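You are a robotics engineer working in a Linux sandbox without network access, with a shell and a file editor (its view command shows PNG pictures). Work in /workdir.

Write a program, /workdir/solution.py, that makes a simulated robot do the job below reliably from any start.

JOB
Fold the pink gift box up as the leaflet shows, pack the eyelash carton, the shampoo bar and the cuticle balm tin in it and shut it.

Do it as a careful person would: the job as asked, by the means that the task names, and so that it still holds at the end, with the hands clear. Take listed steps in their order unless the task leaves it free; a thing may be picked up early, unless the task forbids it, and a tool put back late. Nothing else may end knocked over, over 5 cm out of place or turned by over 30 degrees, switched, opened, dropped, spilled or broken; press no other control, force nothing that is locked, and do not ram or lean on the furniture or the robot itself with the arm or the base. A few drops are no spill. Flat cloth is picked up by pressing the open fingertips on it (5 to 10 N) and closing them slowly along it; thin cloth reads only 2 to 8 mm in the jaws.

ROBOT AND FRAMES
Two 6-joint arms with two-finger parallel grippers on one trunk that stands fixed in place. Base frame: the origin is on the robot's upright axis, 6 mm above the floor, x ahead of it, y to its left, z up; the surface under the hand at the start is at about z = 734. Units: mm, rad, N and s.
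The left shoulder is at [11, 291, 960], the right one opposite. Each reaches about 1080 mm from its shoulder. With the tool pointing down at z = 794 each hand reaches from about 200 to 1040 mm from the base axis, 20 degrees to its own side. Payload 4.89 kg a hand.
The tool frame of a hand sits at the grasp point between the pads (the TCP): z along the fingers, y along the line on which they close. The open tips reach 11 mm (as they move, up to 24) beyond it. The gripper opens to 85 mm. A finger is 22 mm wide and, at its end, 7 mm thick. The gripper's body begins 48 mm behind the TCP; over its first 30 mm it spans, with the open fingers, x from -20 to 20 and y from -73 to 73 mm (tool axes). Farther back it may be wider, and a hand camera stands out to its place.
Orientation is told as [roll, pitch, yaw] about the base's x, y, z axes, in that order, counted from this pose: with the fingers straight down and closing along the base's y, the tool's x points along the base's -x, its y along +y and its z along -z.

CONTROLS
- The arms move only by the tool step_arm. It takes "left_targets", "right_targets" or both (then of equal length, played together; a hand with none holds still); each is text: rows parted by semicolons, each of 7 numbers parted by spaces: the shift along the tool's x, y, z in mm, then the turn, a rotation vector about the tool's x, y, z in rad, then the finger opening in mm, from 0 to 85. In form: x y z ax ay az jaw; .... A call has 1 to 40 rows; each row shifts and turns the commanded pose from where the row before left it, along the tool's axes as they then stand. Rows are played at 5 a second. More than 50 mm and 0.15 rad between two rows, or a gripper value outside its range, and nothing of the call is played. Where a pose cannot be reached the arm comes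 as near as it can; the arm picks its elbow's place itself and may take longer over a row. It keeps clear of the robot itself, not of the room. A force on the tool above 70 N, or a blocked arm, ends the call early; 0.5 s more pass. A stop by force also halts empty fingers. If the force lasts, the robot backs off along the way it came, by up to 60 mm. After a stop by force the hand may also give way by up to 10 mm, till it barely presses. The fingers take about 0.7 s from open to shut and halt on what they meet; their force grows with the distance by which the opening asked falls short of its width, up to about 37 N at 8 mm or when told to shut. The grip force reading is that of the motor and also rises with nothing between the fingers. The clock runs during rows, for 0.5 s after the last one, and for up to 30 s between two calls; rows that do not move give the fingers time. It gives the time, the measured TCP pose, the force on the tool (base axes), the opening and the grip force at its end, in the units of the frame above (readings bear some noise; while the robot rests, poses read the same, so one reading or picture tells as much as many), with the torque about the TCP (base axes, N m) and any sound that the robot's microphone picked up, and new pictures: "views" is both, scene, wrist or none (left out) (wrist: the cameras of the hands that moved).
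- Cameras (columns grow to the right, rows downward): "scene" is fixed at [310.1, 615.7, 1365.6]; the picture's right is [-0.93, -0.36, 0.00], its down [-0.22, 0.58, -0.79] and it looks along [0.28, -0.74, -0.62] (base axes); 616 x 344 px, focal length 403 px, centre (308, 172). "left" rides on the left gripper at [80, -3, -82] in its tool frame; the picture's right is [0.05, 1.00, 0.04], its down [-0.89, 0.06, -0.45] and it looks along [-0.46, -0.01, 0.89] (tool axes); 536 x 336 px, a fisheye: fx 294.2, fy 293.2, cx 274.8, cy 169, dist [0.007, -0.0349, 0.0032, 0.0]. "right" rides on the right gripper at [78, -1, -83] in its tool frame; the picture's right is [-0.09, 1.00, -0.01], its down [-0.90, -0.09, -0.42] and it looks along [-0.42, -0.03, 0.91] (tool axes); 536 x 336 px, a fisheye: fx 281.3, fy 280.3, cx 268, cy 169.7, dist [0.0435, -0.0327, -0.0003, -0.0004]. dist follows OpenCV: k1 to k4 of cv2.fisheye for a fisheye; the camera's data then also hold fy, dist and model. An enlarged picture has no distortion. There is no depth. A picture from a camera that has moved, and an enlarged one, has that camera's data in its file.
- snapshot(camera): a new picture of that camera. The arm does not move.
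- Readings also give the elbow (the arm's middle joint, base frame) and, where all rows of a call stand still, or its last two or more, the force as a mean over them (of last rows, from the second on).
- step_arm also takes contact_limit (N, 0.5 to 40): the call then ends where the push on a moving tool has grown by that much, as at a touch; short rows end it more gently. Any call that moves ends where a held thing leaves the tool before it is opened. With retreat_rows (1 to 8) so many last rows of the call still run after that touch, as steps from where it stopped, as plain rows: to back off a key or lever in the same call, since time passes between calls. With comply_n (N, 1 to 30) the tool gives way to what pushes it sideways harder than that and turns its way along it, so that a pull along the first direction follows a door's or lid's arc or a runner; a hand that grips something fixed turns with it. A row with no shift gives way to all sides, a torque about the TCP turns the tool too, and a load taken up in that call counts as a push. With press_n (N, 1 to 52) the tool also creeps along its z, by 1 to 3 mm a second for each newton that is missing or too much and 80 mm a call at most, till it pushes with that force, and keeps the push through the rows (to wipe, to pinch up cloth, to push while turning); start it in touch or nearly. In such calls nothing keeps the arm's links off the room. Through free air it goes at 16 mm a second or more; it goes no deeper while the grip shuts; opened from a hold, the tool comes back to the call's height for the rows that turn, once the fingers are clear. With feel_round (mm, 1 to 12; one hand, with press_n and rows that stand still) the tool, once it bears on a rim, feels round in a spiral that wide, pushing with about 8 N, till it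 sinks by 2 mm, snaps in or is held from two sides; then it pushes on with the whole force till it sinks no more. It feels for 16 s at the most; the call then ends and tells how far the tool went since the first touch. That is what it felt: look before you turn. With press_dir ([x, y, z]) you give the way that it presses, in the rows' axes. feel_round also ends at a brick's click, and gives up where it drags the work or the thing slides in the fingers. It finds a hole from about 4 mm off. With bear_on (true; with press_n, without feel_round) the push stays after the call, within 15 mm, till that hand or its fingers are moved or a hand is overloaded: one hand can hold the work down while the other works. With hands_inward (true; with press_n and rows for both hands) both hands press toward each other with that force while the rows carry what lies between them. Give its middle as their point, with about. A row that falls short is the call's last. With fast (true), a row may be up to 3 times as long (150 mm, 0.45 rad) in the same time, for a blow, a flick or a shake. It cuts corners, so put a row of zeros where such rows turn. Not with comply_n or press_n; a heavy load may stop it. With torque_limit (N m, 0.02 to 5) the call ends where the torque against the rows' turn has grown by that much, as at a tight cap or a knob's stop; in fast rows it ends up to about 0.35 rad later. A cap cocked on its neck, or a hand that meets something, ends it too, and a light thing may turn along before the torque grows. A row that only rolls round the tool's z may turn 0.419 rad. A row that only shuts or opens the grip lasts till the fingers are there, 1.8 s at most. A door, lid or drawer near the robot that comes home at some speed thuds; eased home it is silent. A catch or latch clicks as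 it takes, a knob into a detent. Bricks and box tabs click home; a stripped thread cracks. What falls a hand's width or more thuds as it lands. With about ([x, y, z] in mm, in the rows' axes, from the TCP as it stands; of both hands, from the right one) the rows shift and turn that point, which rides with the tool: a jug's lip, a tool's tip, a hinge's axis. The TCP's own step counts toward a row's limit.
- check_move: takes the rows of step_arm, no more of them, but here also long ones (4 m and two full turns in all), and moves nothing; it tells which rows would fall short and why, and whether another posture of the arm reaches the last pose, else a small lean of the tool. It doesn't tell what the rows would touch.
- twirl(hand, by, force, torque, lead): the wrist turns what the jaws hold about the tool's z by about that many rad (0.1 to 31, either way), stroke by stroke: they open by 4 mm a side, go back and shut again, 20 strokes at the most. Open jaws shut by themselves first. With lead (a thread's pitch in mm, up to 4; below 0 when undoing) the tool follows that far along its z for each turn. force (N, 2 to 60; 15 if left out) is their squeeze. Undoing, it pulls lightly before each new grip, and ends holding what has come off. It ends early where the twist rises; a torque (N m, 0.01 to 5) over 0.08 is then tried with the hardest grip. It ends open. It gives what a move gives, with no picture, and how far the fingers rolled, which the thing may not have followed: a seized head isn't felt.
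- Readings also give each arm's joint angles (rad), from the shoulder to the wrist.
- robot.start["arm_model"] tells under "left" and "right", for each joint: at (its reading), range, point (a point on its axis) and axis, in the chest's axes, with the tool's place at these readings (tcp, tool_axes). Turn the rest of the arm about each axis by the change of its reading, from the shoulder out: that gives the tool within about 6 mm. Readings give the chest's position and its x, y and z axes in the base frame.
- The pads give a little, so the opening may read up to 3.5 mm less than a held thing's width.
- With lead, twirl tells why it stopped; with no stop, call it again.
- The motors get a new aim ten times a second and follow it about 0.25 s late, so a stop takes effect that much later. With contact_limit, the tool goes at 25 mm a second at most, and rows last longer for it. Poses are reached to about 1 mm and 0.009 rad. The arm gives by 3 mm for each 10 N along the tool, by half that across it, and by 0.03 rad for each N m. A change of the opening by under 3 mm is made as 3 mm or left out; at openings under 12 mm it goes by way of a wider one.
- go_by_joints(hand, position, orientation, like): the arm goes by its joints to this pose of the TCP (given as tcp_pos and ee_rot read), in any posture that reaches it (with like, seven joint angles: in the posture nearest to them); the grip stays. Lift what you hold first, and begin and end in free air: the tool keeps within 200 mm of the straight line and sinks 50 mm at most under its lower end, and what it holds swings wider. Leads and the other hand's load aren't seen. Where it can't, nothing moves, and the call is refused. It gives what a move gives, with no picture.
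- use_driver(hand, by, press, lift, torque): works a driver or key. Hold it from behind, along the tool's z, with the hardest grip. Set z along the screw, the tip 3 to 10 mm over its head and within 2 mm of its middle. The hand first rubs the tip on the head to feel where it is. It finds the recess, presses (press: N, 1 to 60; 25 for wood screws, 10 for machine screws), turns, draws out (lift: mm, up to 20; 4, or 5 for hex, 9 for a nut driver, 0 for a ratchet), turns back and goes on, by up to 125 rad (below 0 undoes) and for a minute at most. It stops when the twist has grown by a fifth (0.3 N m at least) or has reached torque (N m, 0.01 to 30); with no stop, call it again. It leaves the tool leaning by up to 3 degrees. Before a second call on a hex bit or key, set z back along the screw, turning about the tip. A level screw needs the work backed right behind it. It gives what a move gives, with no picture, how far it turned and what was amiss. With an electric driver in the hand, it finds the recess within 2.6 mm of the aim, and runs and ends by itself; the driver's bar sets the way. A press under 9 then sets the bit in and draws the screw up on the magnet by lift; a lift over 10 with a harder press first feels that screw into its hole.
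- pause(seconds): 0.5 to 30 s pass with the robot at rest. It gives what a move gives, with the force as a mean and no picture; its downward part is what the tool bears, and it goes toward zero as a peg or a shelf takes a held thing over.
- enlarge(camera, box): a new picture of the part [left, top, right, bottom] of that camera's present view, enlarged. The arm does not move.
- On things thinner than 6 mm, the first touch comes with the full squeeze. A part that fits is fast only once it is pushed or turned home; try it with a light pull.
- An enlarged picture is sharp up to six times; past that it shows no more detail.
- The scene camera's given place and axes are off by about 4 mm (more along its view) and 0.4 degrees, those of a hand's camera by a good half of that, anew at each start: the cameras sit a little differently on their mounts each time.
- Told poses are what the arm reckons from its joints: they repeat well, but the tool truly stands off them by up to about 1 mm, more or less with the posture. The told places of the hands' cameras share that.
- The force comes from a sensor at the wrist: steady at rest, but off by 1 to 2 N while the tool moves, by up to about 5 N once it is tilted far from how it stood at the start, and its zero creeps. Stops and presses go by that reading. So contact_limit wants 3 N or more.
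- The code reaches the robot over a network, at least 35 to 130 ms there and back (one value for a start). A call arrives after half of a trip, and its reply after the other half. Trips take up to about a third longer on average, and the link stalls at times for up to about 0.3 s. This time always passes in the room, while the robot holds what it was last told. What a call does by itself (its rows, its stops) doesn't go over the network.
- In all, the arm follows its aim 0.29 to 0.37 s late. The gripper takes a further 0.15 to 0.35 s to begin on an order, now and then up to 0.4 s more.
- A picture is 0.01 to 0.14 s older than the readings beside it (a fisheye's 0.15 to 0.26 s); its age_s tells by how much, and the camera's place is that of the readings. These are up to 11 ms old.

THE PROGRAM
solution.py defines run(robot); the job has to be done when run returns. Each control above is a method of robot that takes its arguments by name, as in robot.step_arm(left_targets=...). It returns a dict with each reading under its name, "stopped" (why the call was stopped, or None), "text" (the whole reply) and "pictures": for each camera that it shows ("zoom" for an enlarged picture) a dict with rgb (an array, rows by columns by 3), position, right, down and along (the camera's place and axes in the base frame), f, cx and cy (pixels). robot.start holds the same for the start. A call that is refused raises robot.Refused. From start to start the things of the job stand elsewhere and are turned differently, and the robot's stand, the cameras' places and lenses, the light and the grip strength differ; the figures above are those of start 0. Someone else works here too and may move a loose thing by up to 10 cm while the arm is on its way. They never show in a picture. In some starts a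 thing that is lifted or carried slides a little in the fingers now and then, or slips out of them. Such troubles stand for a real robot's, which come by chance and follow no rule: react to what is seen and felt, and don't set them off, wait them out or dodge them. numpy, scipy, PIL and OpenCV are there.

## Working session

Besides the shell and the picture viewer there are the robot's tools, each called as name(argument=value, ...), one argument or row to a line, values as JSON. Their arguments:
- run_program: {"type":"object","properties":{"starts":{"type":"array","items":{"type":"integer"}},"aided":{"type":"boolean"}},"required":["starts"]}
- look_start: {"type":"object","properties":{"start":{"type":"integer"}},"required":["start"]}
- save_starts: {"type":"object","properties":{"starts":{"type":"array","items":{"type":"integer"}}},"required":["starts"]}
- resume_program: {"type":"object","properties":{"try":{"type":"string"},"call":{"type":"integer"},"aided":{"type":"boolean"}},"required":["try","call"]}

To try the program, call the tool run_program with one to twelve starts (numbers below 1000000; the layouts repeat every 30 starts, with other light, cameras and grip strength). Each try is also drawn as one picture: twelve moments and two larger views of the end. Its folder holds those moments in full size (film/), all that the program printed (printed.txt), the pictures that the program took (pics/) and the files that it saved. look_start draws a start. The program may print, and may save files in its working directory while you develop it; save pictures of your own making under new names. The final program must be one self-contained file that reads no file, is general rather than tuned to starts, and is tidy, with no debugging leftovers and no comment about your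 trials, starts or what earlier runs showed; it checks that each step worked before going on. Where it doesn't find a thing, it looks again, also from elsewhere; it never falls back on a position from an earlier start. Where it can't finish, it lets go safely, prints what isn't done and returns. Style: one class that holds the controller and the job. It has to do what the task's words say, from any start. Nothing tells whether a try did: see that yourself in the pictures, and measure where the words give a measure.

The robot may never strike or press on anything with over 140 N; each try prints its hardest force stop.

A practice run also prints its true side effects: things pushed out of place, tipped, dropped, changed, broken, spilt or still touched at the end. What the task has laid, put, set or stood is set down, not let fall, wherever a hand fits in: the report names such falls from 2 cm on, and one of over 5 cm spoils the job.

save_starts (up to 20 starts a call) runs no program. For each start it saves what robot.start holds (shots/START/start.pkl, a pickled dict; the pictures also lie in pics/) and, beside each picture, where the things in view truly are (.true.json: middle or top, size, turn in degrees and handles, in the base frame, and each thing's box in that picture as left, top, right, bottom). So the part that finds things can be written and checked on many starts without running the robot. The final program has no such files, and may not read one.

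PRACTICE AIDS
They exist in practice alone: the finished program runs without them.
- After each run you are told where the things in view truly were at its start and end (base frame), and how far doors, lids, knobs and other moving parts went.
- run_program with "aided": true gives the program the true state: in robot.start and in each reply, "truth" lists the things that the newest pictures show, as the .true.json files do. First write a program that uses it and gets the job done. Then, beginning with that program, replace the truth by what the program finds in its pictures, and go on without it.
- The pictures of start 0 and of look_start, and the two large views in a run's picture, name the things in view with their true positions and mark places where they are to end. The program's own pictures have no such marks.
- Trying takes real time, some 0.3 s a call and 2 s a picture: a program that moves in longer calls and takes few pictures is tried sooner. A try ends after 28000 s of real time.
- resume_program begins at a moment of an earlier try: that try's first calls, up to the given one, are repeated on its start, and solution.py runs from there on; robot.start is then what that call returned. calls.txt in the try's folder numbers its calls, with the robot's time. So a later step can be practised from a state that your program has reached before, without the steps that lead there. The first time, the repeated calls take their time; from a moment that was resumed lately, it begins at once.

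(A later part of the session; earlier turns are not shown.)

run_program(
  starts=[13,15,7,19,0,38],
  aided=true,
)

```text
start 13: the program ran to its end; ended at 1121 s after 597 calls; force stops 0; side effects: none; picture: runs/047_start13/film.png
truly, at the start (base frame, mm): pink gift box middle [414.0, 444.0, 737.0], turned -111.0 degrees; eyelash carton middle [671.0, -71.0, 751.0], turned 4.0 degrees; pink gift box inside top [417.0, 443.0, 739.0], turned -111.0 degrees; shampoo bar middle [653.0, 6.0, 752.0], turned -80.0 degrees; cuticle balm tin middle [657.0, 106.0, 752.0], turned 27.0 degrees; gift goods board middle [668.0, 15.0, 739.0], turned -174.0 degrees; pink gift box left back ear middle [531.0, 521.0, 737.0], turned to 0.0 degrees (shut 90.0, open 0.0); pink gift box left lid wing middle [606.0, 481.0, 737.0], turned to 0.0 degrees (shut 90.0, open 0.0); pink gift box left outer wall middle [458.0, 559.0, 737.0], turned to -0.0 degrees (shut 90.0, open 0.0); pink gift box left wall top middle [470.0, 589.0, 737.0], turned to 0.0 degrees (shut 90.0, open 0.0); pink gift box left inner wall middle [481.0, 620.0, 737.0], turned to 0.0 degrees (shut 90.0, open 0.0); pink gift box lid middle [568.0, 385.0, 737.0], turned to -0.0 degrees (shut 90.0, open 0.0); pink gift box back wall middle [492.0, 414.0, 737.0], turned to -0.0 degrees (shut 90.0, open 0.0); pink gift box tuck flap middle [641.0, 356.0, 737.0], turned to -0.0 degrees (shut 90.0, open 0.0); pink gift box left front ear middle [378.0, 580.0, 737.0], turned to -0.0 degrees (shut 90.0, open 0.0); pink gift box right lid wing middle [531.0, 288.0, 737.0], turned to 0.0 degrees (shut 90.0, open 0.0)
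truly, at the end (base frame, mm): pink gift box middle [528.0, 411.0, 737.0], turned -108.0 degrees; pink gift box left wall top middle [556.0, 497.0, 796.0], turned to 93.5 degrees (shut 90.0, open 0.0); pink gift box right wall top middle [501.0, 325.0, 796.0], turned to 91.1 degrees (shut 90.0, open 0.0); pink gift box left front ear middle [527.0, 506.0, 766.0], turned to 89.5 degrees (shut 90.0, open 0.0); pink gift box left outer wall middle [557.0, 500.0, 767.0], turned to 89.5 degrees (shut 90.0, open 0.0); pink gift box right front ear middle [471.0, 335.0, 766.0], turned to 89.5 degrees (shut 90.0, open 0.0); pink gift box right outer wall middle [499.0, 322.0, 767.0], turned to 89.5 degrees (shut 90.0, open 0.0); pink gift box left inner wall middle [555.0, 493.0, 767.0], turned to 85.8 degrees (shut 90.0, open 0.0); pink gift box left lid wing middle [554.0, 488.0, 773.0], turned to 92.5 degrees (shut 90.0, open 0.0); pink gift box right lid wing middle [504.0, 333.0, 773.0], turned to 90.3 degrees (shut 90.0, open 0.0); pink gift box right inner wall middle [502.0, 329.0, 767.0], turned to 88.2 degrees (shut 90.0, open 0.0); pink gift box right back ear middle [529.0, 316.0, 765.0], turned to 89.5 degrees (shut 90.0, open 0.0); pink gift box lid middle [529.0, 411.0, 794.0], turned to 91.3 degrees (shut 90.0, open 0.0); pink gift box front wall middle [476.0, 428.0, 767.0], turned to 89.3 degrees (shut 90.0, open 0.0); pink gift box tuck flap middle [479.0, 427.0, 766.0], turned to 88.2 degrees (shut 90.0, open 0.0); pink gift box back wall middle [579.0, 395.0, 767.0], turned to 91.1 degrees (shut 90.0, open 0.0)
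truly, parts that move: pink gift box left back ear turns from 90 (shut) to 0 (open) degrees: 0 at the start, -25.2 to 150.6 on the way, 90 at the end; pink gift box left lid wing turns from 90 (shut) to 0 (open) degrees: 0 at the start, -1 to 157.1 on the way, 92.5 at the end; pink gift box left outer wall turns from 90 (shut) to 0 (open) degrees: -0 at the start, -0 to 90.7 on the way, 89.5 at the end; pink gift box left wall top turns from 90 (shut) to 0 (open) degrees: 0 at the start, -0.4 to 96.3 on the way, 93.5 at the end; pink gift box left inner wall turns from 90 (shut) to 0 (open) degrees: 0 at the start, 0 to 110.6 on the way, 85.8 at the end; pink gift box lid turns from 90 (shut) to 0 (open) degrees: -0 at the start, -49.2 to 91.4 on the way, 91.3 at the end; pink gift box back wall turns from 90 (shut) to 0 (open) degrees: -0 at the start, -0 to 145.5 on the way, 91.1 at the end; pink gift box tuck flap turns from 90 (shut) to 0 (open) degrees: -0 at the start, -0.2 to 110.2 on the way, 88.2 at the end

  ![20] right hand (row 13: meet the other arm; short by 14.0 mm and 
[21]  z 0.2
[32]  [53] bw=85/85 l=11/11 lbe/-11 rbe/-11
[64]  [78] bw/76 [91] fw=19/20
[101] fw=89/88 lfe/-23 rfe/-23
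[115] lbe=88/88 lfe=88/89 fw/84
[126]  [140] rbe=87/89 rfe=87/88 bw/79
[153]  <nudged bw=85>
[177] low=43/43 liw=17/16
[189] low=48/50 lwt=52/54 liw=29/24
<drag w18.5 liw=90 low=90 lwt=78>
NOLOCK [208] low=51/51 lwt=49/56 liw=55/50
<nudged l=8>
<drag w9.2 fw=86 liw=100 low=90 lwt=81>
[238] low=89/90 lwt=92/95 liw=96/86
[249]  [265] row=43/0 riw=17/15 bw/88
[277] row=50/90 rwt=26/54 riw=58/23
<drag w20.4 riw=79 rwt=86>
NOLOCK [296] row=50/89 rwt=23/55 riw=80/45
<nudged row=51>
<drag w9.5 riw=99 row=90 rwt=82>
[326] row=63/90 rwt=3/92 riw=101/88
[333] row=63/90 rwt=3/92 riw=100/88
<nudged l=5>
<drag w9.5 >
[363] row=89/90 rwt=89/91 riw=90/88
[373] fw/89 l/8 [389] rlw=93/90
[401]  [417] llw=91/93
[429] l=-29/-27 tf=57/56
[439]  
shampoo spot600=0.38 spot220=1.28 spot4=1.35 [449] err [ 0.5  0.5 -0.3  1.4] pick True w-1.8 f18.9 spot60=1.79 in (10,-39) ('(11,-38,12)', 0, 0) [480]  
cuticle spot600=0.21 spot220=0.56 spot4=0.53 [496] err [ 0.2  0.5 -0.  -3.8] pick True w2.5 f23.1 spot60=0.61 in (10,39) ('(11,37,12)', 28, 0) [523]  
eyelash spot600=0.34 spot220=0.64 spot4=1.48 [539] err [-0.2 -0.7  0.1 -0.3] pick True w-0.1 f8.5 spot60=1.02 in (1,3) ('(0,8,30)', -89, 0) [566]  [578]  [594] l=89/91 tf=90/88 bw/91
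The box is folded, packed and shut.

start 15: the program ran to its end; ended at 958 s after 500 calls; force stops 0; side effects: none; picture: runs/047_start15/film.png
truly, at the start (base frame, mm): pink gift box middle [564.0, 13.0, 739.0], turned -57.0 degrees; eyelash carton middle [571.0, -372.0, 751.0], turned -174.0 degrees; pink gift box inside top [567.0, 15.0, 740.0], turned -57.0 degrees; shampoo bar middle [524.0, -285.0, 753.0], turned -8.0 degrees; cuticle balm tin middle [493.0, -221.0, 751.0], turned 109.0 degrees; pink gift box back wall middle [634.0, 58.0, 739.0], turned to -0.0 degrees (shut 90.0, open 0.0); pink gift box left outer wall middle [498.0, 117.0, 739.0], turned to -0.0 degrees (shut 90.0, open 0.0); pink gift box left back ear middle [572.0, 153.0, 739.0], turned to 0.0 degrees (shut 90.0, open 0.0); pink gift box left wall top middle [480.0, 145.0, 739.0], turned to 0.0 degrees (shut 90.0, open 0.0); pink gift box front wall middle [493.0, -31.0, 739.0], turned to 0.0 degrees (shut 90.0, open 0.0); pink gift box left front ear middle [433.0, 65.0, 739.0], turned to -0.0 degrees (shut 90.0, open 0.0); pink gift box left inner wall middle [463.0, 172.0, 739.0], turned to 0.0 degrees (shut 90.0, open 0.0); pink gift box lid middle [703.0, 102.0, 739.0], turned to -0.0 degrees (shut 90.0, open 0.0); pink gift box left lid wing middle [648.0, 190.0, 739.0], turned to 0.0 degrees (shut 90.0, open 0.0); gift goods board middle [546.0, -301.0, 740.0], turned -155.0 degrees; pink gift box right back ear middle [694.0, -38.0, 739.0], turned to 0.0 degrees (shut 90.0, open 0.0)
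truly, at the end (base frame, mm): pink gift box middle [580.0, 16.0, 739.0], turned -60.0 degrees; pink gift box inside top [584.0, 18.0, 740.0], turned -60.0 degrees; pink gift box left wall top middle [535.0, 95.0, 797.0], turned to 93.3 degrees (shut 90.0, open 0.0); pink gift box right wall top middle [625.0, -62.0, 797.0], turned to 93.7 degrees (shut 90.0, open 0.0); pink gift box left front ear middle [509.0, 79.0, 767.0], turned to 89.5 degrees (shut 90.0, open 0.0); pink gift box left outer wall middle [534.0, 98.0, 768.0], turned to 89.5 degrees (shut 90.0, open 0.0); pink gift box right front ear middle [598.0, -77.0, 767.0], turned to 89.5 degrees (shut 90.0, open 0.0); pink gift box right outer wall middle [626.0, -65.0, 768.0], turned to 89.5 degrees (shut 90.0, open 0.0); pink gift box left lid wing middle [540.0, 88.0, 774.0], turned to 90.9 degrees (shut 90.0, open 0.0); pink gift box left inner wall middle [537.0, 91.0, 768.0], turned to 86.0 degrees (shut 90.0, open 0.0); pink gift box right lid wing middle [621.0, -54.0, 774.0], turned to 91.1 degrees (shut 90.0, open 0.0); pink gift box right inner wall middle [623.0, -59.0, 768.0], turned to 85.6 degrees (shut 90.0, open 0.0); pink gift box right back ear middle [651.0, -47.0, 766.0], turned to 89.5 degrees (shut 90.0, open 0.0); gift goods board middle [546.0, -301.0, 740.0], turned -155.0 degrees; pink gift box lid middle [581.0, 17.0, 795.0], turned to 91.5 degrees (shut 90.0, open 0.0); pink gift box front wall middle [533.0, -11.0, 768.0], turned to 89.3 degrees (shut 90.0, open 0.0)
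truly, parts that move: pink gift box back wall turns from 90 (shut) to 0 (open) degrees: -0 at the start, -0 to 146.9 on the way, 91 at the end; pink gift box left outer wall turns from 90 (shut) to 0 (open) degrees: -0 at the start, -0 to 90.4 on the way, 89.5 at the end; pink gift box left back ear turns from 90 (shut) to 0 (open) degrees: 0 at the start, -27.9 to 150.1 on the way, 89.5 at the end; pink gift box left wall top turns from 90 (shut) to 0 (open) degrees: 0 at the start, -0.2 to 98.5 on the way, 93.3 at the end; pink gift box front wall turns from 90 (shut) to 0 (open) degrees: 0 at the start, 0 to 148.4 on the way, 89.3 at the end; pink gift box left front ear turns from 90 (shut) to 0 (open) degrees: -0 at the start, -34.2 to 150.7 on the way, 89.5 at the end; pink gift box left inner wall turns from 90 (shut) to 0 (open) degrees: 0 at the start, 0 to 109.8 on the way, 86 at the end; pink gift box lid turns from 90 (shut) to 0 (open) degrees: -0 at the start, -47.9 to 91.5 on the way, 91.5 at the end
[20]  z -0.3
[31]  [52] bw=86/86 l=9/9 lbe/-12 rbe/-12
[64] bw/76 [77] fw=21/20
[87] fw=87/87 lfe/-15 rfe/-15
[101] rbe=85/86 rfe=89/89 fw/82
[112]  [126] lbe=87/88 lfe=88/88 bw/80
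<nudged bw=86 fw=86 l=7>
[150] low=43/43 liw=16/14
[162] low=50/51 lwt=36/56 liw=43/22
<drag w18.4 liw=87 low=89 lwt=80>
NOLOCK [181] low=51/51 lwt=36/57 liw=67/48
<nudged >
<drag w9.5 liw=99 low=90 lwt=81>
[211] low=89/90 lwt=90/93 liw=90/86
[222]  [238] row=43/0 riw=17/15
[250] row=50/90 rwt=47/56 riw=33/21
<drag w9.2 rbe=90 riw=100 rwt=81>
[272] row=89/90 rwt=92/95 riw=95/86
[283] bw/89 fw/89 [299] ERR(2,0,0) rlw=90/91
[310] ERR(2,0,0)  [326] llw=90/91
[338] l=-26/-26 tf=55/54
[349] ERR(2,0,0)  
shampoo spot600=0.52 spot220=1.39 spot4=1.40 [359] err [ 0.5 -1.1  0.1  1.3] pick True w-1.1 f35.9 spot60=1.91 in (13,-37) ('(14,-36,13)', 0, 0) [390] ERR(2,0,0)  
cuticle spot600=0.25 spot220=0.58 spot4=0.59 [400] err [0.6 0.1 0.  0.5] pick True w-1.0 f35.4 spot60=0.72 in (10,34) ('(10,34,11)', -58, 0) [427]  
eyelash spot600=0.51 spot220=0.95 spot4=1.45 [443] err [ 0.6 -0.2  0.1 -0.7] pick True w-0.5 f13.4 spot60=0.93 in (1,6) ('(-1,8,30)', -89, 3) [470]  [481]  [497] l=89/92 tf=84/88
The box is folded, packed and shut.

start 7: the program ran to its end; ended at 1056 s after 553 calls; force stops 0; side effects: none; picture: runs/047_start7/film.png
truly, at the start (base frame, mm): pink gift box middle [696.0, -41.0, 745.0], turned -68.0 degrees; eyelash carton middle [650.0, -320.0, 757.0], turned 119.0 degrees; pink gift box inside top [700.0, -40.0, 746.0], turned -68.0 degrees; shampoo bar middle [625.0, -402.0, 759.0], turned 121.0 degrees; cuticle balm tin middle [592.0, -471.0, 757.0], turned 121.0 degrees; gift goods board middle [633.0, -403.0, 746.0], turned -18.0 degrees; pink gift box left front ear middle [577.0, 33.0, 745.0], turned to -0.0 degrees (shut 90.0, open 0.0); pink gift box left wall top middle [637.0, 103.0, 745.0], turned to 0.0 degrees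 (shut 90.0, open 0.0); pink gift box left outer wall middle [650.0, 73.0, 745.0], turned to -0.0 degrees (shut 90.0, open 0.0); pink gift box left inner wall middle [625.0, 133.0, 745.0], turned to 0.0 degrees (shut 90.0, open 0.0); pink gift box front wall middle [619.0, -72.0, 745.0], turned to 0.0 degrees (shut 90.0, open 0.0); pink gift box left back ear middle [729.0, 95.0, 745.0], turned to 0.0 degrees (shut 90.0, open 0.0); pink gift box back wall middle [773.0, -10.0, 745.0], turned to -0.0 degrees (shut 90.0, open 0.0); pink gift box right front ear middle [662.0, -177.0, 745.0], turned to -0.0 degrees (shut 90.0, open 0.0); pink gift box right inner wall middle [766.0, -216.0, 745.0], turned to 0.0 degrees (shut 90.0, open 0.0); pink gift box left lid wing middle [811.0, 117.0, 745.0], turned to 0.0 degrees (shut 90.0, open 0.0)
truly, at the end (base frame, mm): pink gift box middle [725.0, -41.0, 745.0], turned -70.0 degrees; pink gift box inside top [728.0, -40.0, 746.0], turned -70.0 degrees; pink gift box left wall top middle [693.0, 44.0, 804.0], turned to 92.8 degrees (shut 90.0, open 0.0); pink gift box right wall top middle [756.0, -126.0, 804.0], turned to 93.5 degrees (shut 90.0, open 0.0); pink gift box left front ear middle [665.0, 33.0, 773.0], turned to 89.5 degrees (shut 90.0, open 0.0); pink gift box right front ear middle [727.0, -136.0, 773.0], turned to 89.5 degrees (shut 90.0, open 0.0); pink gift box left outer wall middle [692.0, 47.0, 775.0], turned to 89.5 degrees (shut 90.0, open 0.0); pink gift box right outer wall middle [757.0, -129.0, 775.0], turned to 89.5 degrees (shut 90.0, open 0.0); pink gift box left inner wall middle [695.0, 40.0, 775.0], turned to 86.5 degrees (shut 90.0, open 0.0); pink gift box left lid wing middle [697.0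, 36.0, 780.0], turned to 91.4 degrees (shut 90.0, open 0.0); pink gift box right inner wall middle [754.0, -122.0, 775.0], turned to 85.8 degrees (shut 90.0, open 0.0); pink gift box right lid wing middle [754.0, -117.0, 780.0], turned to 92.2 degrees (shut 90.0, open 0.0); pink gift box right back ear middle [784.0, -115.0, 773.0], turned to 89.5 degrees (shut 90.0, open 0.0); pink gift box lid middle [725.0, -41.0, 802.0], turned to 91.5 degrees (shut 90.0, open 0.0); pink gift box front wall middle [674.0, -60.0, 774.0], turned to 89.4 degrees (shut 90.0, open 0.0); pink gift box tuck flap middle [676.0, -59.0, 774.0], turned to 88.0 degrees (shut 90.0, open 0.0)
truly, parts that move: pink gift box left front ear turns from 90 (shut) to 0 (open) degrees: -0 at the start, -37.4 to 150.8 on the way, 89.5 at the end; pink gift box left wall top turns from 90 (shut) to 0 (open) degrees: 0 at the start, -0.4 to 97.2 on the way, 92.8 at the end; pink gift box left outer wall turns from 90 (shut) to 0 (open) degrees: -0 at the start, -0 to 90.5 on the way, 89.5 at the end; pink gift box left inner wall turns from 90 (shut) to 0 (open) degrees: 0 at the start, 0 to 110.4 on the way, 86.5 at the end; pink gift box front wall turns from 90 (shut) to 0 (open) degrees: 0 at the start, 0 to 149.2 on the way, 89.4 at the end; pink gift box left back ear turns from 90 (shut) to 0 (open) degrees: 0 at the start, -26.1 to 151 on the way, 89.5 at the end; pink gift box back wall turns from 90 (shut) to 0 (open) degrees: -0 at the start, -0 to 145.8 on the way, 90.9 at the end; pink gift box right front ear turns from 90 (shut) to 0 (open) degrees: -0 at the start, -37.4 to 152.4 on the way, 89.5 at the end
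[20]  z -1.2
[31]  [52] bw=86/85 l=11/11 lbe/-11 rbe/-11
[65] bw/77 [78] fw=20/20
[88] fw=87/87 lfe/-17 rfe/-17
[102] rbe=83/86 rfe=88/89 fw/82
[113]  [127] lbe=88/89 lfe=89/88 bw/80
<nudged bw=85 fw=86>
[151] low=43/43 liw=18/15
[163] low=50/51 lwt=41/55 liw=40/24

  ![166] stopped in row 11 (left hand): the held thing left the tool; 
<drag w21.2 liw=76 low=90 lwt=88>
NOLOCK [184] low=49/51 lwt=43/57 liw=57/43
<nudged l=8>
<drag w9.6 liw=105 low=90 lwt=75>
[214] low=89/90 lwt=88/93 liw=100/86
[226] bw/88 [242] row=43/0 riw=16/14
[254] row=50/90 rwt=47/54 riw=31/23

  ![257] stopped in row 11 (right hand): the held thing left the tool; 
<drag w9.6 rbe=90 riw=100 rwt=81>
[278] row=89/90 rwt=96/95 riw=92/86
[289] fw/89 [305] rlw=91/92
[316]  [332] llw=91/92
[343]  [355] l=-23/-25 tf=55/55

shampoo spot600=0.33 spot220=0.47 spot220=0.69 spot4=1.27 [377] err [ 0.4 -1.  -0.6  0.5] pick FAILED w39.2 f0.1 
shampoo spot600=0.33 spot220=1.25 spot4=1.30 [390] err [ 0.2 -0.5  0.3  0.5] pick True w-0.3 f28.1 spot60=1.87 in (12,-35) ('(13,-35,15)', -1, 0) [421]  
cuticle spot600=0.13 spot220=0.58 spot4=0.53 [431] err [ 0.5 -0.1  0.  -4.3] pick True w3.0 f28.2 spot60=0.64 in (11,32) ('(10,34,13)', -15, 0) [458]  
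eyelash spot600=0.39 spot220=0.72 spot220=1.05 spot4=1.59 [489] err [ 0.5 -0.  -0.5 -0.1] pick True w0.2 f8.1 spot60=1.33 in (0,6) ('(0,9,31)', 89, 4) [516]  
  ![523] stopped in row 6 (right hand): the held thing left the tool; 
[534] l=54/53 tf=50/50 bw/91
[550] l=96/92 tf=83/88
The box is folded, packed and shut.

start 19: the program ran to its end; ended at 556 s after 290 calls; force stops 0; side effects: none; picture: runs/047_start19/film.png
truly, at the start (base frame, mm): pink gift box middle [706.0, 294.0, 732.0], turned -106.0 degrees; eyelash carton middle [634.0, -67.0, 746.0], turned 162.0 degrees; pink gift box inside top [709.0, 293.0, 734.0], turned -106.0 degrees; shampoo bar middle [709.0, -106.0, 747.0], turned -118.0 degrees; cuticle balm tin middle [789.0, -108.0, 746.0], turned -172.0 degrees; pink gift box front wall middle [625.0, 317.0, 732.0], turned to 0.0 degrees (shut 90.0, open 0.0); pink gift box left front ear middle [658.0, 426.0, 732.0], turned to -0.0 degrees (shut 90.0, open 0.0); pink gift box left outer wall middle [739.0, 412.0, 732.0], turned to -0.0 degrees (shut 90.0, open 0.0); pink gift box left wall top middle [748.0, 444.0, 732.0], turned to 0.0 degrees (shut 90.0, open 0.0); pink gift box right front ear middle [595.0, 207.0, 732.0], turned to -0.0 degrees (shut 90.0, open 0.0); pink gift box back wall middle [786.0, 271.0, 732.0], turned to -0.0 degrees (shut 90.0, open 0.0); gift goods board middle [716.0, -88.0, 734.0], turned 76.0 degrees; pink gift box left inner wall middle [757.0, 475.0, 732.0], turned to 0.0 degrees (shut 90.0, open 0.0); pink gift box left back ear middle [816.0, 381.0, 732.0], turned to 0.0 degrees (shut 90.0, open 0.0); pink gift box right outer wall middle [672.0, 176.0, 732.0], turned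 to -0.0 degrees (shut 90.0, open 0.0); pink gift box right wall top middle [663.0, 144.0, 732.0], turned to 0.0 degrees (shut 90.0, open 0.0)
truly, at the end (base frame, mm): pink gift box middle [708.0, 286.0, 732.0], turned -109.0 degrees; eyelash carton middle [634.0, -67.0, 746.0], turned 162.0 degrees; pink gift box inside top [712.0, 285.0, 734.0], turned -109.0 degrees; shampoo bar middle [709.0, -106.0, 747.0], turned -118.0 degrees; cuticle balm tin middle [789.0, -108.0, 746.0], turned -172.0 degrees; pink gift box left inner wall middle [747.0, 398.0, 796.0], turned to 67.1 degrees (shut 90.0, open 0.0); pink gift box left wall top middle [754.0, 418.0, 774.0], turned to 31.1 degrees (shut 90.0, open 0.0); pink gift box right lid wing middle [727.0, 170.0, 844.0], turned to 0.0 degrees (shut 90.0, open 0.0); pink gift box left lid wing middle [795.0, 366.0, 844.0], turned to 1.4 degrees (shut 90.0, open 0.0); pink gift box right inner wall middle [646.0, 109.0, 732.0], turned to -0.0 degrees (shut 90.0, open 0.0); pink gift box right wall top middle [656.0, 139.0, 732.0], turned to -0.0 degrees (shut 90.0, open 0.0); pink gift box right front ear middle [647.0, 212.0, 762.0], turned to 88.7 degrees (shut 90.0, open 0.0); pink gift box left outer wall middle [746.0, 396.0, 752.0], turned to 40.7 degrees (shut 90.0, open 0.0); pink gift box left front ear middle [707.0, 384.0, 762.0], turned to 86.1 degrees (shut 90.0, open 0.0); pink gift box right outer wall middle [667.0, 170.0, 732.0], turned to 0.0 degrees (shut 90.0, open 0.0); pink gift box right back ear middle [709.0, 190.0, 762.0], turned to 87.4 degrees (shut 90.0, open 0.0)
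truly, parts that move: pink gift box front wall turns from 90 (shut) to 0 (open) degrees: 0 at the start, 0 to 149.7 on the way, 85 at the end; pink gift box left front ear turns from 90 (shut) to 0 (open) degrees: -0 at the start, -39.6 to 150.9 on the way, 86.1 at the end; pink gift box left outer wall turns from 90 (shut) to 0 (open) degrees: -0 at the start, -0 to 90.5 on the way, 40.7 at the end; pink gift box left wall top turns from 90 (shut) to 0 (open) degrees: 0 at the start, -0.2 to 96.9 on the way, 31.1 at the end; pink gift box right front ear turns from 90 (shut) to 0 (open) degrees: -0 at the start, -39.6 to 151 on the way, 88.7 at the end; pink gift box back wall turns from 90 (shut) to 0 (open) degrees: -0 at the start, -0 to 146.6 on the way, 85.8 at the end; pink gift box left inner wall turns from 90 (shut) to 0 (open) degrees: 0 at the start, 0 to 122.1 on the way, 67.1 at the end; pink gift box left back ear turns from 90 (shut) to 0 (open) degrees: 0 at the start, -27.9 to 148 on the way, 87 at the end
[20]  z -0.0
[32]  [53] bw=86/86 l=10/10 lbe/-12 rbe/-12
[66] bw/77 [79] fw=20/20
[89] fw=87/88 lfe/-18 rfe/-18
[103] lbe=86/87 lfe=88/88 fw/83
[114]  [128] rbe=87/88 rfe=88/89
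[141]  <nudged bw=86 l=7>
[165] low=43/43 liw=17/15
[177] low=51/51 lwt=50/55 liw=28/24
<drag w20.7 fw=85 liw=76 low=89 lwt=88>
NOLOCK [196] low=45/45 lwt=53/56 liw=45/43
<nudged >

  ![207] stopped in row 11 (left hand): the held thing left the tool; 
<drag w9.1 lbe=90 liw=116 low=90 lwt=63>

  ![222] stopped in row 3 (left hand): the held thing left the tool; 
[230] low=42/42 lwt=33/34 liw=64/64 lbe/86
[237] low=42/42 lwt=33/34 liw=64/64
<nudged >

  ![249] stopped in row 1 (left hand): the held thing left the tool; 

  ![252] stopped in row 1 (left hand): the held thing left the tool; 
<drag w9.1 lbe=90 liw=117 low=90 lwt=63 box(1,-7)>

  ![265] stopped in row 3 (left hand): the held thing left the tool; 
[273] low=40/40 lwt=29/31 liw=68/67 lbe/87
[280] low=40/40 lwt=43/31 liw=55/67
<nudged >
Stopped: a side wall did not lock. Not done: locking the side walls; folding the lid's wings and tuck flap; packing the goods; shutting the box.

start 0: the program ran to its end; ended at 922 s after 487 calls; force stops 0; side effects: none; picture: runs/047_start0/film.png
truly, at the start (base frame, mm): pink gift box middle [588.0, 2.0, 735.0], turned -68.0 degrees; eyelash carton middle [504.0, -409.0, 748.0], turned -2.0 degrees; pink gift box inside top [592.0, 4.0, 737.0], turned -68.0 degrees; shampoo bar middle [483.0, -339.0, 750.0], turned 172.0 degrees; cuticle balm tin middle [505.0, -268.0, 749.0], turned -82.0 degrees; pink gift box left outer wall middle [542.0, 116.0, 735.0], turned to -0.0 degrees (shut 90.0, open 0.0); pink gift box left wall top middle [530.0, 147.0, 735.0], turned to 0.0 degrees (shut 90.0, open 0.0); gift goods board middle [506.0, -336.0, 737.0], turned 166.0 degrees; pink gift box left back ear middle [622.0, 138.0, 735.0], turned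 to 0.0 degrees (shut 90.0, open 0.0); pink gift box left front ear middle [469.0, 76.0, 735.0], turned to -0.0 degrees (shut 90.0, open 0.0); pink gift box left inner wall middle [517.0, 176.0, 735.0], turned to 0.0 degrees (shut 90.0, open 0.0); pink gift box back wall middle [666.0, 34.0, 735.0], turned to -0.0 degrees (shut 90.0, open 0.0); pink gift box front wall middle [511.0, -29.0, 735.0], turned to 0.0 degrees (shut 90.0, open 0.0); pink gift box left lid wing middle [703.0, 161.0, 735.0], turned to 0.0 degrees (shut 90.0, open 0.0); pink gift box lid middle [742.0, 64.0, 735.0], turned to -0.0 degrees (shut 90.0, open 0.0); pink gift box right outer wall middle [635.0, -112.0, 735.0], turned to -0.0 degrees (shut 90.0, open 0.0)
truly, at the end (base frame, mm): pink gift box middle [616.0, -10.0, 735.0], turned -72.0 degrees; pink gift box inside top [620.0, -9.0, 737.0], turned -72.0 degrees; pink gift box left wall top middle [588.0, 76.0, 794.0], turned to 92.7 degrees (shut 90.0, open 0.0); pink gift box right wall top middle [644.0, -96.0, 794.0], turned to 93.5 degrees (shut 90.0, open 0.0); pink gift box left front ear middle [559.0, 66.0, 764.0], turned to 89.5 degrees (shut 90.0, open 0.0); pink gift box right front ear middle [615.0, -105.0, 764.0], turned to 89.5 degrees (shut 90.0, open 0.0); pink gift box left outer wall middle [587.0, 79.0, 765.0], turned to 89.5 degrees (shut 90.0, open 0.0); pink gift box right outer wall middle [645.0, -99.0, 765.0], turned to 89.5 degrees (shut 90.0, open 0.0); pink gift box left inner wall middle [590.0, 72.0, 765.0], turned to 86.6 degrees (shut 90.0, open 0.0); pink gift box left lid wing middle [592.0, 68.0, 771.0], turned to 91.6 degrees (shut 90.0, open 0.0); pink gift box right inner wall middle [643.0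, -92.0, 765.0], turned to 85.8 degrees (shut 90.0, open 0.0); pink gift box right lid wing middle [642.0, -87.0, 771.0], turned to 92.2 degrees (shut 90.0, open 0.0); pink gift box right back ear middle [672.0, -87.0, 763.0], turned to 89.5 degrees (shut 90.0, open 0.0); gift goods board middle [506.0, -336.0, 737.0], turned 166.0 degrees; pink gift box lid middle [616.0, -10.0, 792.0], turned to 91.3 degrees (shut 90.0, open 0.0); pink gift box front wall middle [564.0, -27.0, 765.0], turned to 89.3 degrees (shut 90.0, open 0.0)
truly, parts that move: pink gift box left outer wall turns from 90 (shut) to 0 (open) degrees: -0 at the start, -0 to 90.5 on the way, 89.5 at the end; pink gift box left wall top turns from 90 (shut) to 0 (open) degrees: 0 at the start, -0.5 to 97.2 on the way, 92.7 at the end; pink gift box left back ear turns from 90 (shut) to 0 (open) degrees: 0 at the start, -27.5 to 149.2 on the way, 89.5 at the end; pink gift box left front ear turns from 90 (shut) to 0 (open) degrees: -0 at the start, -36 to 152 on the way, 89.5 at the end; pink gift box left inner wall turns from 90 (shut) to 0 (open) degrees: 0 at the start, 0 to 109.9 on the way, 86.6 at the end; pink gift box back wall turns from 90 (shut) to 0 (open) degrees: -0 at the start, -0 to 146.3 on the way, 91.1 at the end; pink gift box front wall turns from 90 (shut) to 0 (open) degrees: 0 at the start, 0 to 148.8 on the way, 89.3 at the end; pink gift box left lid wing turns from 90 (shut) to 0 (open) degrees: 0 at the start, -0.9 to 155.5 on the way, 91.6 at the end
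[20]  z 1.0
[31]  [52] bw=85/86 l=11/10 lbe/-12 rbe/-12
[64] bw/80 [76] bw/76 [89] fw=19/20
[99] fw=88/87 lfe/-16 rfe/-16
[113] rbe=86/87 rfe=89/89 fw/81
[125]  [139] lbe=88/88 lfe=89/88 bw/80
<nudged bw=85 fw=87 l=8>
[163] low=43/43 liw=17/14
[175] low=48/51 lwt=54/54 liw=27/23
<drag w9.7 liw=100 low=90 lwt=80>
[197] low=89/90 lwt=91/93 liw=96/86
[209]  [225] row=43/0 riw=17/14 bw/88
[237] row=48/90 rwt=55/55 riw=27/23
<drag w9.2 riw=101 rwt=80>
[259] row=85/90 rwt=73/94 riw=58/86
[270] fw/89 [286] rlw=91/92
[297]  [313] llw=91/92
[325] l=-28/-26 tf=57/55
[336]  
shampoo spot600=0.46 spot220=1.23 spot4=1.33 [346] err [-0.8 -0.6 -0.3  1.4] pick True w-1.0 f25.3 spot60=1.75 in (11,-33) ('(11,-35,12)', 0, 0) [377]  
cuticle spot600=0.23 spot220=0.55 spot4=0.52 [387] err [ 0.4  0.1  0.  -4.4] pick True w3.2 f37.0 spot60=0.64 in (11,34) ('(10,34,11)', -62, 0) [414]  
eyelash spot600=0.47 spot220=1.07 spot4=1.58 [430] err [-0.4 -0.3 -0.1 -0.2] pick True w0.3 f10.6 spot60=1.44 in (1,8) ('(1,9,29)', -89, 2) [457]  [468]  [484] l=91/91 tf=90/88 bw/91
The box is folded, packed and shut.

start 38: the program ran to its end; ended at 941 s after 488 calls; force stops 0; side effects: none; picture: runs/047_start38/film.png
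truly, at the start (base frame, mm): pink gift box middle [690.0, -198.0, 745.0], turned -108.0 degrees; eyelash carton middle [737.0, -479.0, 758.0], turned -34.0 degrees; pink gift box inside top [694.0, -200.0, 747.0], turned -108.0 degrees; shampoo bar middle [697.0, -533.0, 760.0], turned 142.0 degrees; cuticle balm tin middle [655.0, -589.0, 759.0], turned -106.0 degrees; pink gift box left front ear middle [647.0, -65.0, 745.0], turned to -0.0 degrees (shut 90.0, open 0.0); pink gift box front wall middle [611.0, -173.0, 745.0], turned to 0.0 degrees (shut 90.0, open 0.0); pink gift box left outer wall middle [728.0, -81.0, 745.0], turned to -0.0 degrees (shut 90.0, open 0.0); pink gift box left wall top middle [738.0, -50.0, 745.0], turned to 0.0 degrees (shut 90.0, open 0.0); pink gift box left inner wall middle [748.0, -19.0, 745.0], turned to 0.0 degrees (shut 90.0, open 0.0); pink gift box left back ear middle [803.0, -115.0, 745.0], turned to 0.0 degrees (shut 90.0, open 0.0); pink gift box right front ear middle [577.0, -281.0, 745.0], turned to -0.0 degrees (shut 90.0, open 0.0); pink gift box right inner wall middle [632.0, -377.0, 745.0], turned to 0.0 degrees (shut 90.0, open 0.0); pink gift box back wall middle [770.0, -224.0, 745.0], turned to -0.0 degrees (shut 90.0, open 0.0); pink gift box right wall top middle [642.0, -347.0, 745.0], turned to 0.0 degrees (shut 90.0, open 0.0); gift goods board middle [707.0, -538.0, 747.0], turned -33.0 degrees
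truly, at the end (base frame, mm): pink gift box middle [707.0, -208.0, 745.0], turned -105.0 degrees; eyelash carton middle [710.0, -199.0, 774.0], turned 75.0 degrees; pink gift box inside top [710.0, -209.0, 747.0], turned -105.0 degrees; shampoo bar middle [710.0, -246.0, 757.0], turned 164.0 degrees; pink gift box left wall top middle [730.0, -121.0, 804.0], turned to 91.8 degrees (shut 90.0, open 0.0); pink gift box right wall top middle [683.0, -295.0, 804.0], turned to 93.2 degrees (shut 90.0, open 0.0); pink gift box left front ear middle [700.0, -113.0, 774.0], turned to 89.5 degrees (shut 90.0, open 0.0); pink gift box left outer wall middle [730.0, -118.0, 775.0], turned to 89.5 degrees (shut 90.0, open 0.0); pink gift box right outer wall middle [683.0, -298.0, 775.0], turned to 89.5 degrees (shut 90.0, open 0.0); pink gift box left inner wall middle [729.0, -124.0, 775.0], turned to 87.5 degrees (shut 90.0, open 0.0); pink gift box left lid wing middle [728.0, -130.0, 781.0], turned to 92.2 degrees (shut 90.0, open 0.0); pink gift box right inner wall middle [684.0, -291.0, 775.0], turned to 86.1 degrees (shut 90.0, open 0.0); pink gift box right lid wing middle [687.0, -287.0, 781.0], turned to 92.0 degrees (shut 90.0, open 0.0); gift goods board middle [707.0, -538.0, 747.0], turned -33.0 degrees; pink gift box lid middle [707.0, -208.0, 802.0], turned to 91.3 degrees (shut 90.0, open 0.0); pink gift box front wall middle [654.0, -194.0, 775.0], turned to 89.3 degrees (shut 90.0, open 0.0)
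truly, parts that move: pink gift box left front ear turns from 90 (shut) to 0 (open) degrees: -0 at the start, -45.6 to 152.2 on the way, 89.5 at the end; pink gift box front wall turns from 90 (shut) to 0 (open) degrees: 0 at the start, 0 to 151.2 on the way, 89.3 at the end; pink gift box left outer wall turns from 90 (shut) to 0 (open) degrees: -0 at the start, -0 to 90.5 on the way, 89.5 at the end; pink gift box left wall top turns from 90 (shut) to 0 (open) degrees: 0 at the start, -0.5 to 94.8 on the way, 91.8 at the end; pink gift box left inner wall turns from 90 (shut) to 0 (open) degrees: 0 at the start, 0 to 109.8 on the way, 87.5 at the end; pink gift box left back ear turns from 90 (shut) to 0 (open) degrees: 0 at the start, -26.4 to 150.4 on the way, 89.5 at the end; pink gift box right front ear turns from 90 (shut) to 0 (open) degrees: -0 at the start, -45.6 to 151.6 on the way, 89.5 at the end; pink gift box right inner wall turns from 90 (shut) to 0 (open) degrees: 0 at the start, 0 to 110.8 on the way, 86.1 at the end
[20]  z -1.4
[32] ERR(0,2,0)  [53] bw=85/86 l=11/11 lbe/-11 rbe/-11
[65] bw/76 [78] fw=20/20
[88] fw=88/88 lfe/-22 rfe/-22
[102] rbe=87/88 rfe=87/89 fw/84
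[113]  [127] lbe=88/88 lfe=88/89 bw/81
[138]  <nudged bw=85>
[162] row=43/43 riw=18/16
[174] row=50/51 rwt=52/54 riw=27/24
<drag w9.7 riw=99 row=90 rwt=81>
[196] row=89/90 rwt=90/93 riw=97/86 l/8
[207]  [223] low=43/0 liw=18/15
[235] low=50/90 lwt=50/54 liw=29/26

  ![238] stopped in row 11 (left hand): the held thing left the tool; 
<drag w9.1 liw=109 lwt=71>
[259] low=89/90 lwt=94/92 liw=94/88 bw/88
[270] fw/89 [286] llw=91/92
[297]  [313] ERR(2,2,0) rlw=91/92
[325] ERR(2,2,0) l=-27/-27 tf=57/56

shampoo spot600=0.61 spot220=1.30 spot4=1.24 [335] err [ 0.1  2.5 -0.2  1.6] pick FAILED w8.6 f0.0 
shampoo spot600=0.61 spot220=1.23 spot4=1.21 [358] err [ 0.2  2.4 -0.2  1.4] pick True w-0.7 f18.7 spot60=1.70 in (12,-38) ('(13,-39,15)', 0, 0) [389] ERR(2,2,0)  
cuticle spot600=0.23 spot220=0.57 spot4=0.49 [399] err [ 1.6  2.3 -0.  -2.6] pick True w3.1 f30.4 spot60=0.65 in (7,33) ('(8,32,14)', -58, 0) [426] ERR(2,2,0)  
eyelash spot600=0.85 spot220=0.97 spot4=1.34 [442] err [ 0.7  1.8 -0.3 -1.4] pick True w0.5 f11.0 spot60=1.16 in (0,8) ('(0,7,32)', -89, 2) [469] ERR(2,2,0)  [485] l=95/91 tf=90/88 bw/91
The box is folded, packed and shut.
```

```bash
cd /workdir && cat > pr.sh <<'E'
#!/bin/bash
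n=${1:-$(ls /workdir/runs | tail -1 | cut -c1-3)}
for d in /workdir/runs/${n}_*; do echo "== $(basename $d)"; grep -v '^ *$' $d/printed.txt | tr '\n' ' ' | sed 's/  */ /g' | cut -c1-${2:-2600}; done
E
chmod +x pr.sh; ./pr.sh
```

```text
== 047_start0
[20] z 1.0 [31] [52] bw=85/86 l=11/10 lbe/-12 rbe/-12 [64] bw/80 [76] bw/76 [89] fw=19/20 [99] fw=88/87 lfe/-16 rfe/-16 [113] rbe=86/87 rfe=89/89 fw/81 [125] [139] lbe=88/88 lfe=89/88 bw/80 <nudged bw=85 fw=87 l=8> [163] low=43/43 liw=17/14 [175] low=48/51 lwt=54/54 liw=27/23 <drag w9.7 liw=100 low=90 lwt=80> [197] low=89/90 lwt=91/93 liw=96/86 [209] [225] row=43/0 riw=17/14 bw/88 [237] row=48/90 rwt=55/55 riw=27/23 <drag w9.2 riw=101 rwt=80> [259] row=85/90 rwt=73/94 riw=58/86 [270] fw/89 [286] rlw=91/92 [297] [313] llw=91/92 [325] l=-28/-26 tf=57/55 [336] shampoo spot600=0.46 spot220=1.23 spot4=1.33 [346] err [-0.8 -0.6 -0.3 1.4] pick True w-1.0 f25.3 spot60=1.75 in (11,-33) ('(11,-35,12)', 0, 0) [377] cuticle spot600=0.23 spot220=0.55 spot4=0.52 [387] err [ 0.4 0.1 0. -4.4] pick True w3.2 f37.0 spot60=0.64 in (11,34) ('(10,34,11)', -62, 0) [414] eyelash spot600=0.47 spot220=1.07 spot4=1.58 [430] err [-0.4 -0.3 -0.1 -0.2] pick True w0.3 f10.6 spot60=1.44 in (1,8) ('(1,9,29)', -89, 2) [457] [468] [484] l=91/91 tf=90/88 bw/91 The box is folded, packed and shut. 
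== 047_start13
 ![20] right hand (row 13: meet the other arm; short by 14.0 mm and [21] z 0.2 [32] [53] bw=85/85 l=11/11 lbe/-11 rbe/-11 [64] [78] bw/76 [91] fw=19/20 [101] fw=89/88 lfe/-23 rfe/-23 [115] lbe=88/88 lfe=88/89 fw/84 [126] [140] rbe=87/89 rfe=87/88 bw/79 [153] <nudged bw=85> [177] low=43/43 liw=17/16 [189] low=48/50 lwt=52/54 liw=29/24 <drag w18.5 liw=90 low=90 lwt=78> NOLOCK [208] low=51/51 lwt=49/56 liw=55/50 <nudged l=8> <drag w9.2 fw=86 liw=100 low=90 lwt=81> [238] low=89/90 lwt=92/95 liw=96/86 [249] [265] row=43/0 riw=17/15 bw/88 [277] row=50/90 rwt=26/54 riw=58/23 <drag w20.4 riw=79 rwt=86> NOLOCK [296] row=50/89 rwt=23/55 riw=80/45 <nudged row=51> <drag w9.5 riw=99 row=90 rwt=82> [326] row=63/90 rwt=3/92 riw=101/88 [333] row=63/90 rwt=3/92 riw=100/88 <nudged l=5> <drag w9.5 > [363] row=89/90 rwt=89/91 riw=90/88 [373] fw/89 l/8 [389] rlw=93/90 [401] [417] llw=91/93 [429] l=-29/-27 tf=57/56 [439] shampoo spot600=0.38 spot220=1.28 spot4=1.35 [449] err [ 0.5 0.5 -0.3 1.4] pick True w-1.8 f18.9 spot60=1.79 in (10,-39) ('(11,-38,12)', 0, 0) [480] cuticle spot600=0.21 spot220=0.56 spot4=0.53 [496] err [ 0.2 0.5 -0. -3.8] pick True w2.5 f23.1 spot60=0.61 in (10,39) ('(11,37,12)', 28, 0) [523] eyelash spot600=0.34 spot220=0.64 spot4=1.48 [539] err [-0.2 -0.7 0.1 -0.3] pick True w-0.1 f8.5 spot60=1.02 in (1,3) ('(0,8,30)', -89, 0) [566] [578] [594] l=89/91 tf=90/88 bw/91 The box is folded, packed and shut. 
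== 047_start15
[20] z -0.3 [31] [52] bw=86/86 l=9/9 lbe/-12 rbe/-12 [64] bw/76 [77] fw=21/20 [87] fw=87/87 lfe/-15 rfe/-15 [101] rbe=85/86 rfe=89/89 fw/82 [112] [126] lbe=87/88 lfe=88/88 bw/80 <nudged bw=86 fw=86 l=7> [150] low=43/43 liw=16/14 [162] low=50/51 lwt=36/56 liw=43/22 <drag w18.4 liw=87 low=89 lwt=80> NOLOCK [181] low=51/51 lwt=36/57 liw=67/48 <nudged > <drag w9.5 liw=99 low=90 lwt=81> [211] low=89/90 lwt=90/93 liw=90/86 [222] [238] row=43/0 riw=17/15 [250] row=50/90 rwt=47/56 riw=33/21 <drag w9.2 rbe=90 riw=100 rwt=81> [272] row=89/90 rwt=92/95 riw=95/86 [283] bw/89 fw/89 [299] ERR(2,0,0) rlw=90/91 [310] ERR(2,0,0) [326] llw=90/91 [338] l=-26/-26 tf=55/54 [349] ERR(2,0,0) shampoo spot600=0.52 spot220=1.39 spot4=1.40 [359] err [ 0.5 -1.1 0.1 1.3] pick True w-1.1 f35.9 spot60=1.91 in (13,-37) ('(14,-36,13)', 0, 0) [390] ERR(2,0,0) cuticle spot600=0.25 spot220=0.58 spot4=0.59 [400] err [0.6 0.1 0. 0.5] pick True w-1.0 f35.4 spot60=0.72 in (10,34) ('(10,34,11)', -58, 0) [427] eyelash spot600=0.51 spot220=0.95 spot4=1.45 [443] err [ 0.6 -0.2 0.1 -0.7] pick True w-0.5 f13.4 spot60=0.93 in (1,6) ('(-1,8,30)', -89, 3) [470] [481] [497] l=89/92 tf=84/88 The box is folded, packed and shut. 
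== 047_start19
[20] z -0.0 [32] [53] bw=86/86 l=10/10 lbe/-12 rbe/-12 [66] bw/77 [79] fw=20/20 [89] fw=87/88 lfe/-18 rfe/-18 [103] lbe=86/87 lfe=88/88 fw/83 [114] [128] rbe=87/88 rfe=88/89 [141] <nudged bw=86 l=7> [165] low=43/43 liw=17/15 [177] low=51/51 lwt=50/55 liw=28/24 <drag w20.7 fw=85 liw=76 low=89 lwt=88> NOLOCK [196] low=45/45 lwt=53/56 liw=45/43 <nudged > ![207] stopped in row 11 (left hand): the held thing left the tool; <drag w9.1 lbe=90 liw=116 low=90 lwt=63> ![222] stopped in row 3 (left hand): the held thing left the tool; [230] low=42/42 lwt=33/34 liw=64/64 lbe/86 [237] low=42/42 lwt=33/34 liw=64/64 <nudged > ![249] stopped in row 1 (left hand): the held thing left the tool; ![252] stopped in row 1 (left hand): the held thing left the tool; <drag w9.1 lbe=90 liw=117 low=90 lwt=63 box(1,-7)> ![265] stopped in row 3 (left hand): the held thing left the tool; [273] low=40/40 lwt=29/31 liw=68/67 lbe/87 [280] low=40/40 lwt=43/31 liw=55/67 <nudged > Stopped: a side wall did not lock. Not done: locking the side walls; folding the lid's wings and tuck flap; packing the goods; shutting the box. 
== 047_start38
[20] z -1.4 [32] ERR(0,2,0) [53] bw=85/86 l=11/11 lbe/-11 rbe/-11 [65] bw/76 [78] fw=20/20 [88] fw=88/88 lfe/-22 rfe/-22 [102] rbe=87/88 rfe=87/89 fw/84 [113] [127] lbe=88/88 lfe=88/89 bw/81 [138] <nudged bw=85> [162] row=43/43 riw=18/16 [174] row=50/51 rwt=52/54 riw=27/24 <drag w9.7 riw=99 row=90 rwt=81> [196] row=89/90 rwt=90/93 riw=97/86 l/8 [207] [223] low=43/0 liw=18/15 [235] low=50/90 lwt=50/54 liw=29/26 ![238] stopped in row 11 (left hand): the held thing left the tool; <drag w9.1 liw=109 lwt=71> [259] low=89/90 lwt=94/92 liw=94/88 bw/88 [270] fw/89 [286] llw=91/92 [297] [313] ERR(2,2,0) rlw=91/92 [325] ERR(2,2,0) l=-27/-27 tf=57/56 shampoo spot600=0.61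 spot220=1.30 spot4=1.24 [335] err [ 0.1 2.5 -0.2 1.6] pick FAILED w8.6 f0.0 shampoo spot600=0.61 spot220=1.23 spot4=1.21 [358] err [ 0.2 2.4 -0.2 1.4] pick True w-0.7 f18.7 spot60=1.70 in (12,-38) ('(13,-39,15)', 0, 0) [389] ERR(2,2,0) cuticle spot600=0.23 spot220=0.57 spot4=0.49 [399] err [ 1.6 2.3 -0. -2.6] pick True w3.1 f30.4 spot60=0.65 in (7,33) ('(8,32,14)', -58, 0) [426] ERR(2,2,0) eyelash spot600=0.85 spot220=0.97 spot4=1.34 [442] err [ 0.7 1.8 -0.3 -1.4] pick True w0.5 f11.0 spot60=1.16 in (0,8) ('(0,7,32)', -89, 2) [469] ERR(2,2,0) [485] l=95/91 tf=90/88 bw/91 The box is folded, packed and shut. 
== 047_start7
[20] z -1.2 [31] [52] bw=86/85 l=11/11 lbe/-11 rbe/-11 [65] bw/77 [78] fw=20/20 [88] fw=87/87 lfe/-17 rfe/-17 [102] rbe=83/86 rfe=88/89 fw/82 [113] [127] lbe=88/89 lfe=89/88 bw/80 <nudged bw=85 fw=86> [151] low=43/43 liw=18/15 [163] low=50/51 lwt=41/55 liw=40/24 ![166] stopped in row 11 (left hand): the held thing left the tool; <drag w21.2 liw=76 low=90 lwt=88> NOLOCK [184] low=49/51 lwt=43/57 liw=57/43 <nudged l=8> <drag w9.6 liw=105 low=90 lwt=75> [214] low=89/90 lwt=88/93 liw=100/86 [226] bw/88 [242] row=43/0 riw=16/14 [254] row=50/90 rwt=47/54 riw=31/23 ![257] stopped in row 11 (right hand): the held thing left the tool; <drag w9.6 rbe=90 riw=100 rwt=81> [278] row=89/90 rwt=96/95 riw=92/86 [289] fw/89 [305] rlw=91/92 [316] [332] llw=91/92 [343] [355] l=-23/-25 tf=55/55 shampoo spot600=0.33 spot220=0.47 spot220=0.69 spot4=1.27 [377] err [ 0.4 -1. -0.6 0.5] pick FAILED w39.2 f0.1 shampoo spot600=0.33 spot220=1.25 spot4=1.30 [390] err [ 0.2 -0.5 0.3 0.5] pick True w-0.3 f28.1 spot60=1.87 in (12,-35) ('(13,-35,15)', -1, 0) [421] cuticle spot600=0.13 spot220=0.58 spot4=0.53 [431] err [ 0.5 -0.1 0. -4.3] pick True w3.0 f28.2 spot60=0.64 in (11,32) ('(10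,34,13)', -15, 0) [458] eyelash spot600=0.39 spot220=0.72 spot220=1.05 spot4=1.59 [489] err [ 0.5 -0. -0.5 -0.1] pick True w0.2 f8.1 spot60=1.33 in (0,6) ('(0,9,31)', 89, 4) [516] ![523] stopped in row 6 (right hand): the held thing left the tool; [534] l=54/53 tf=50/50 bw/91 [550] l=96/92 tf=83/88 The box is folded, packed and shut. 
```

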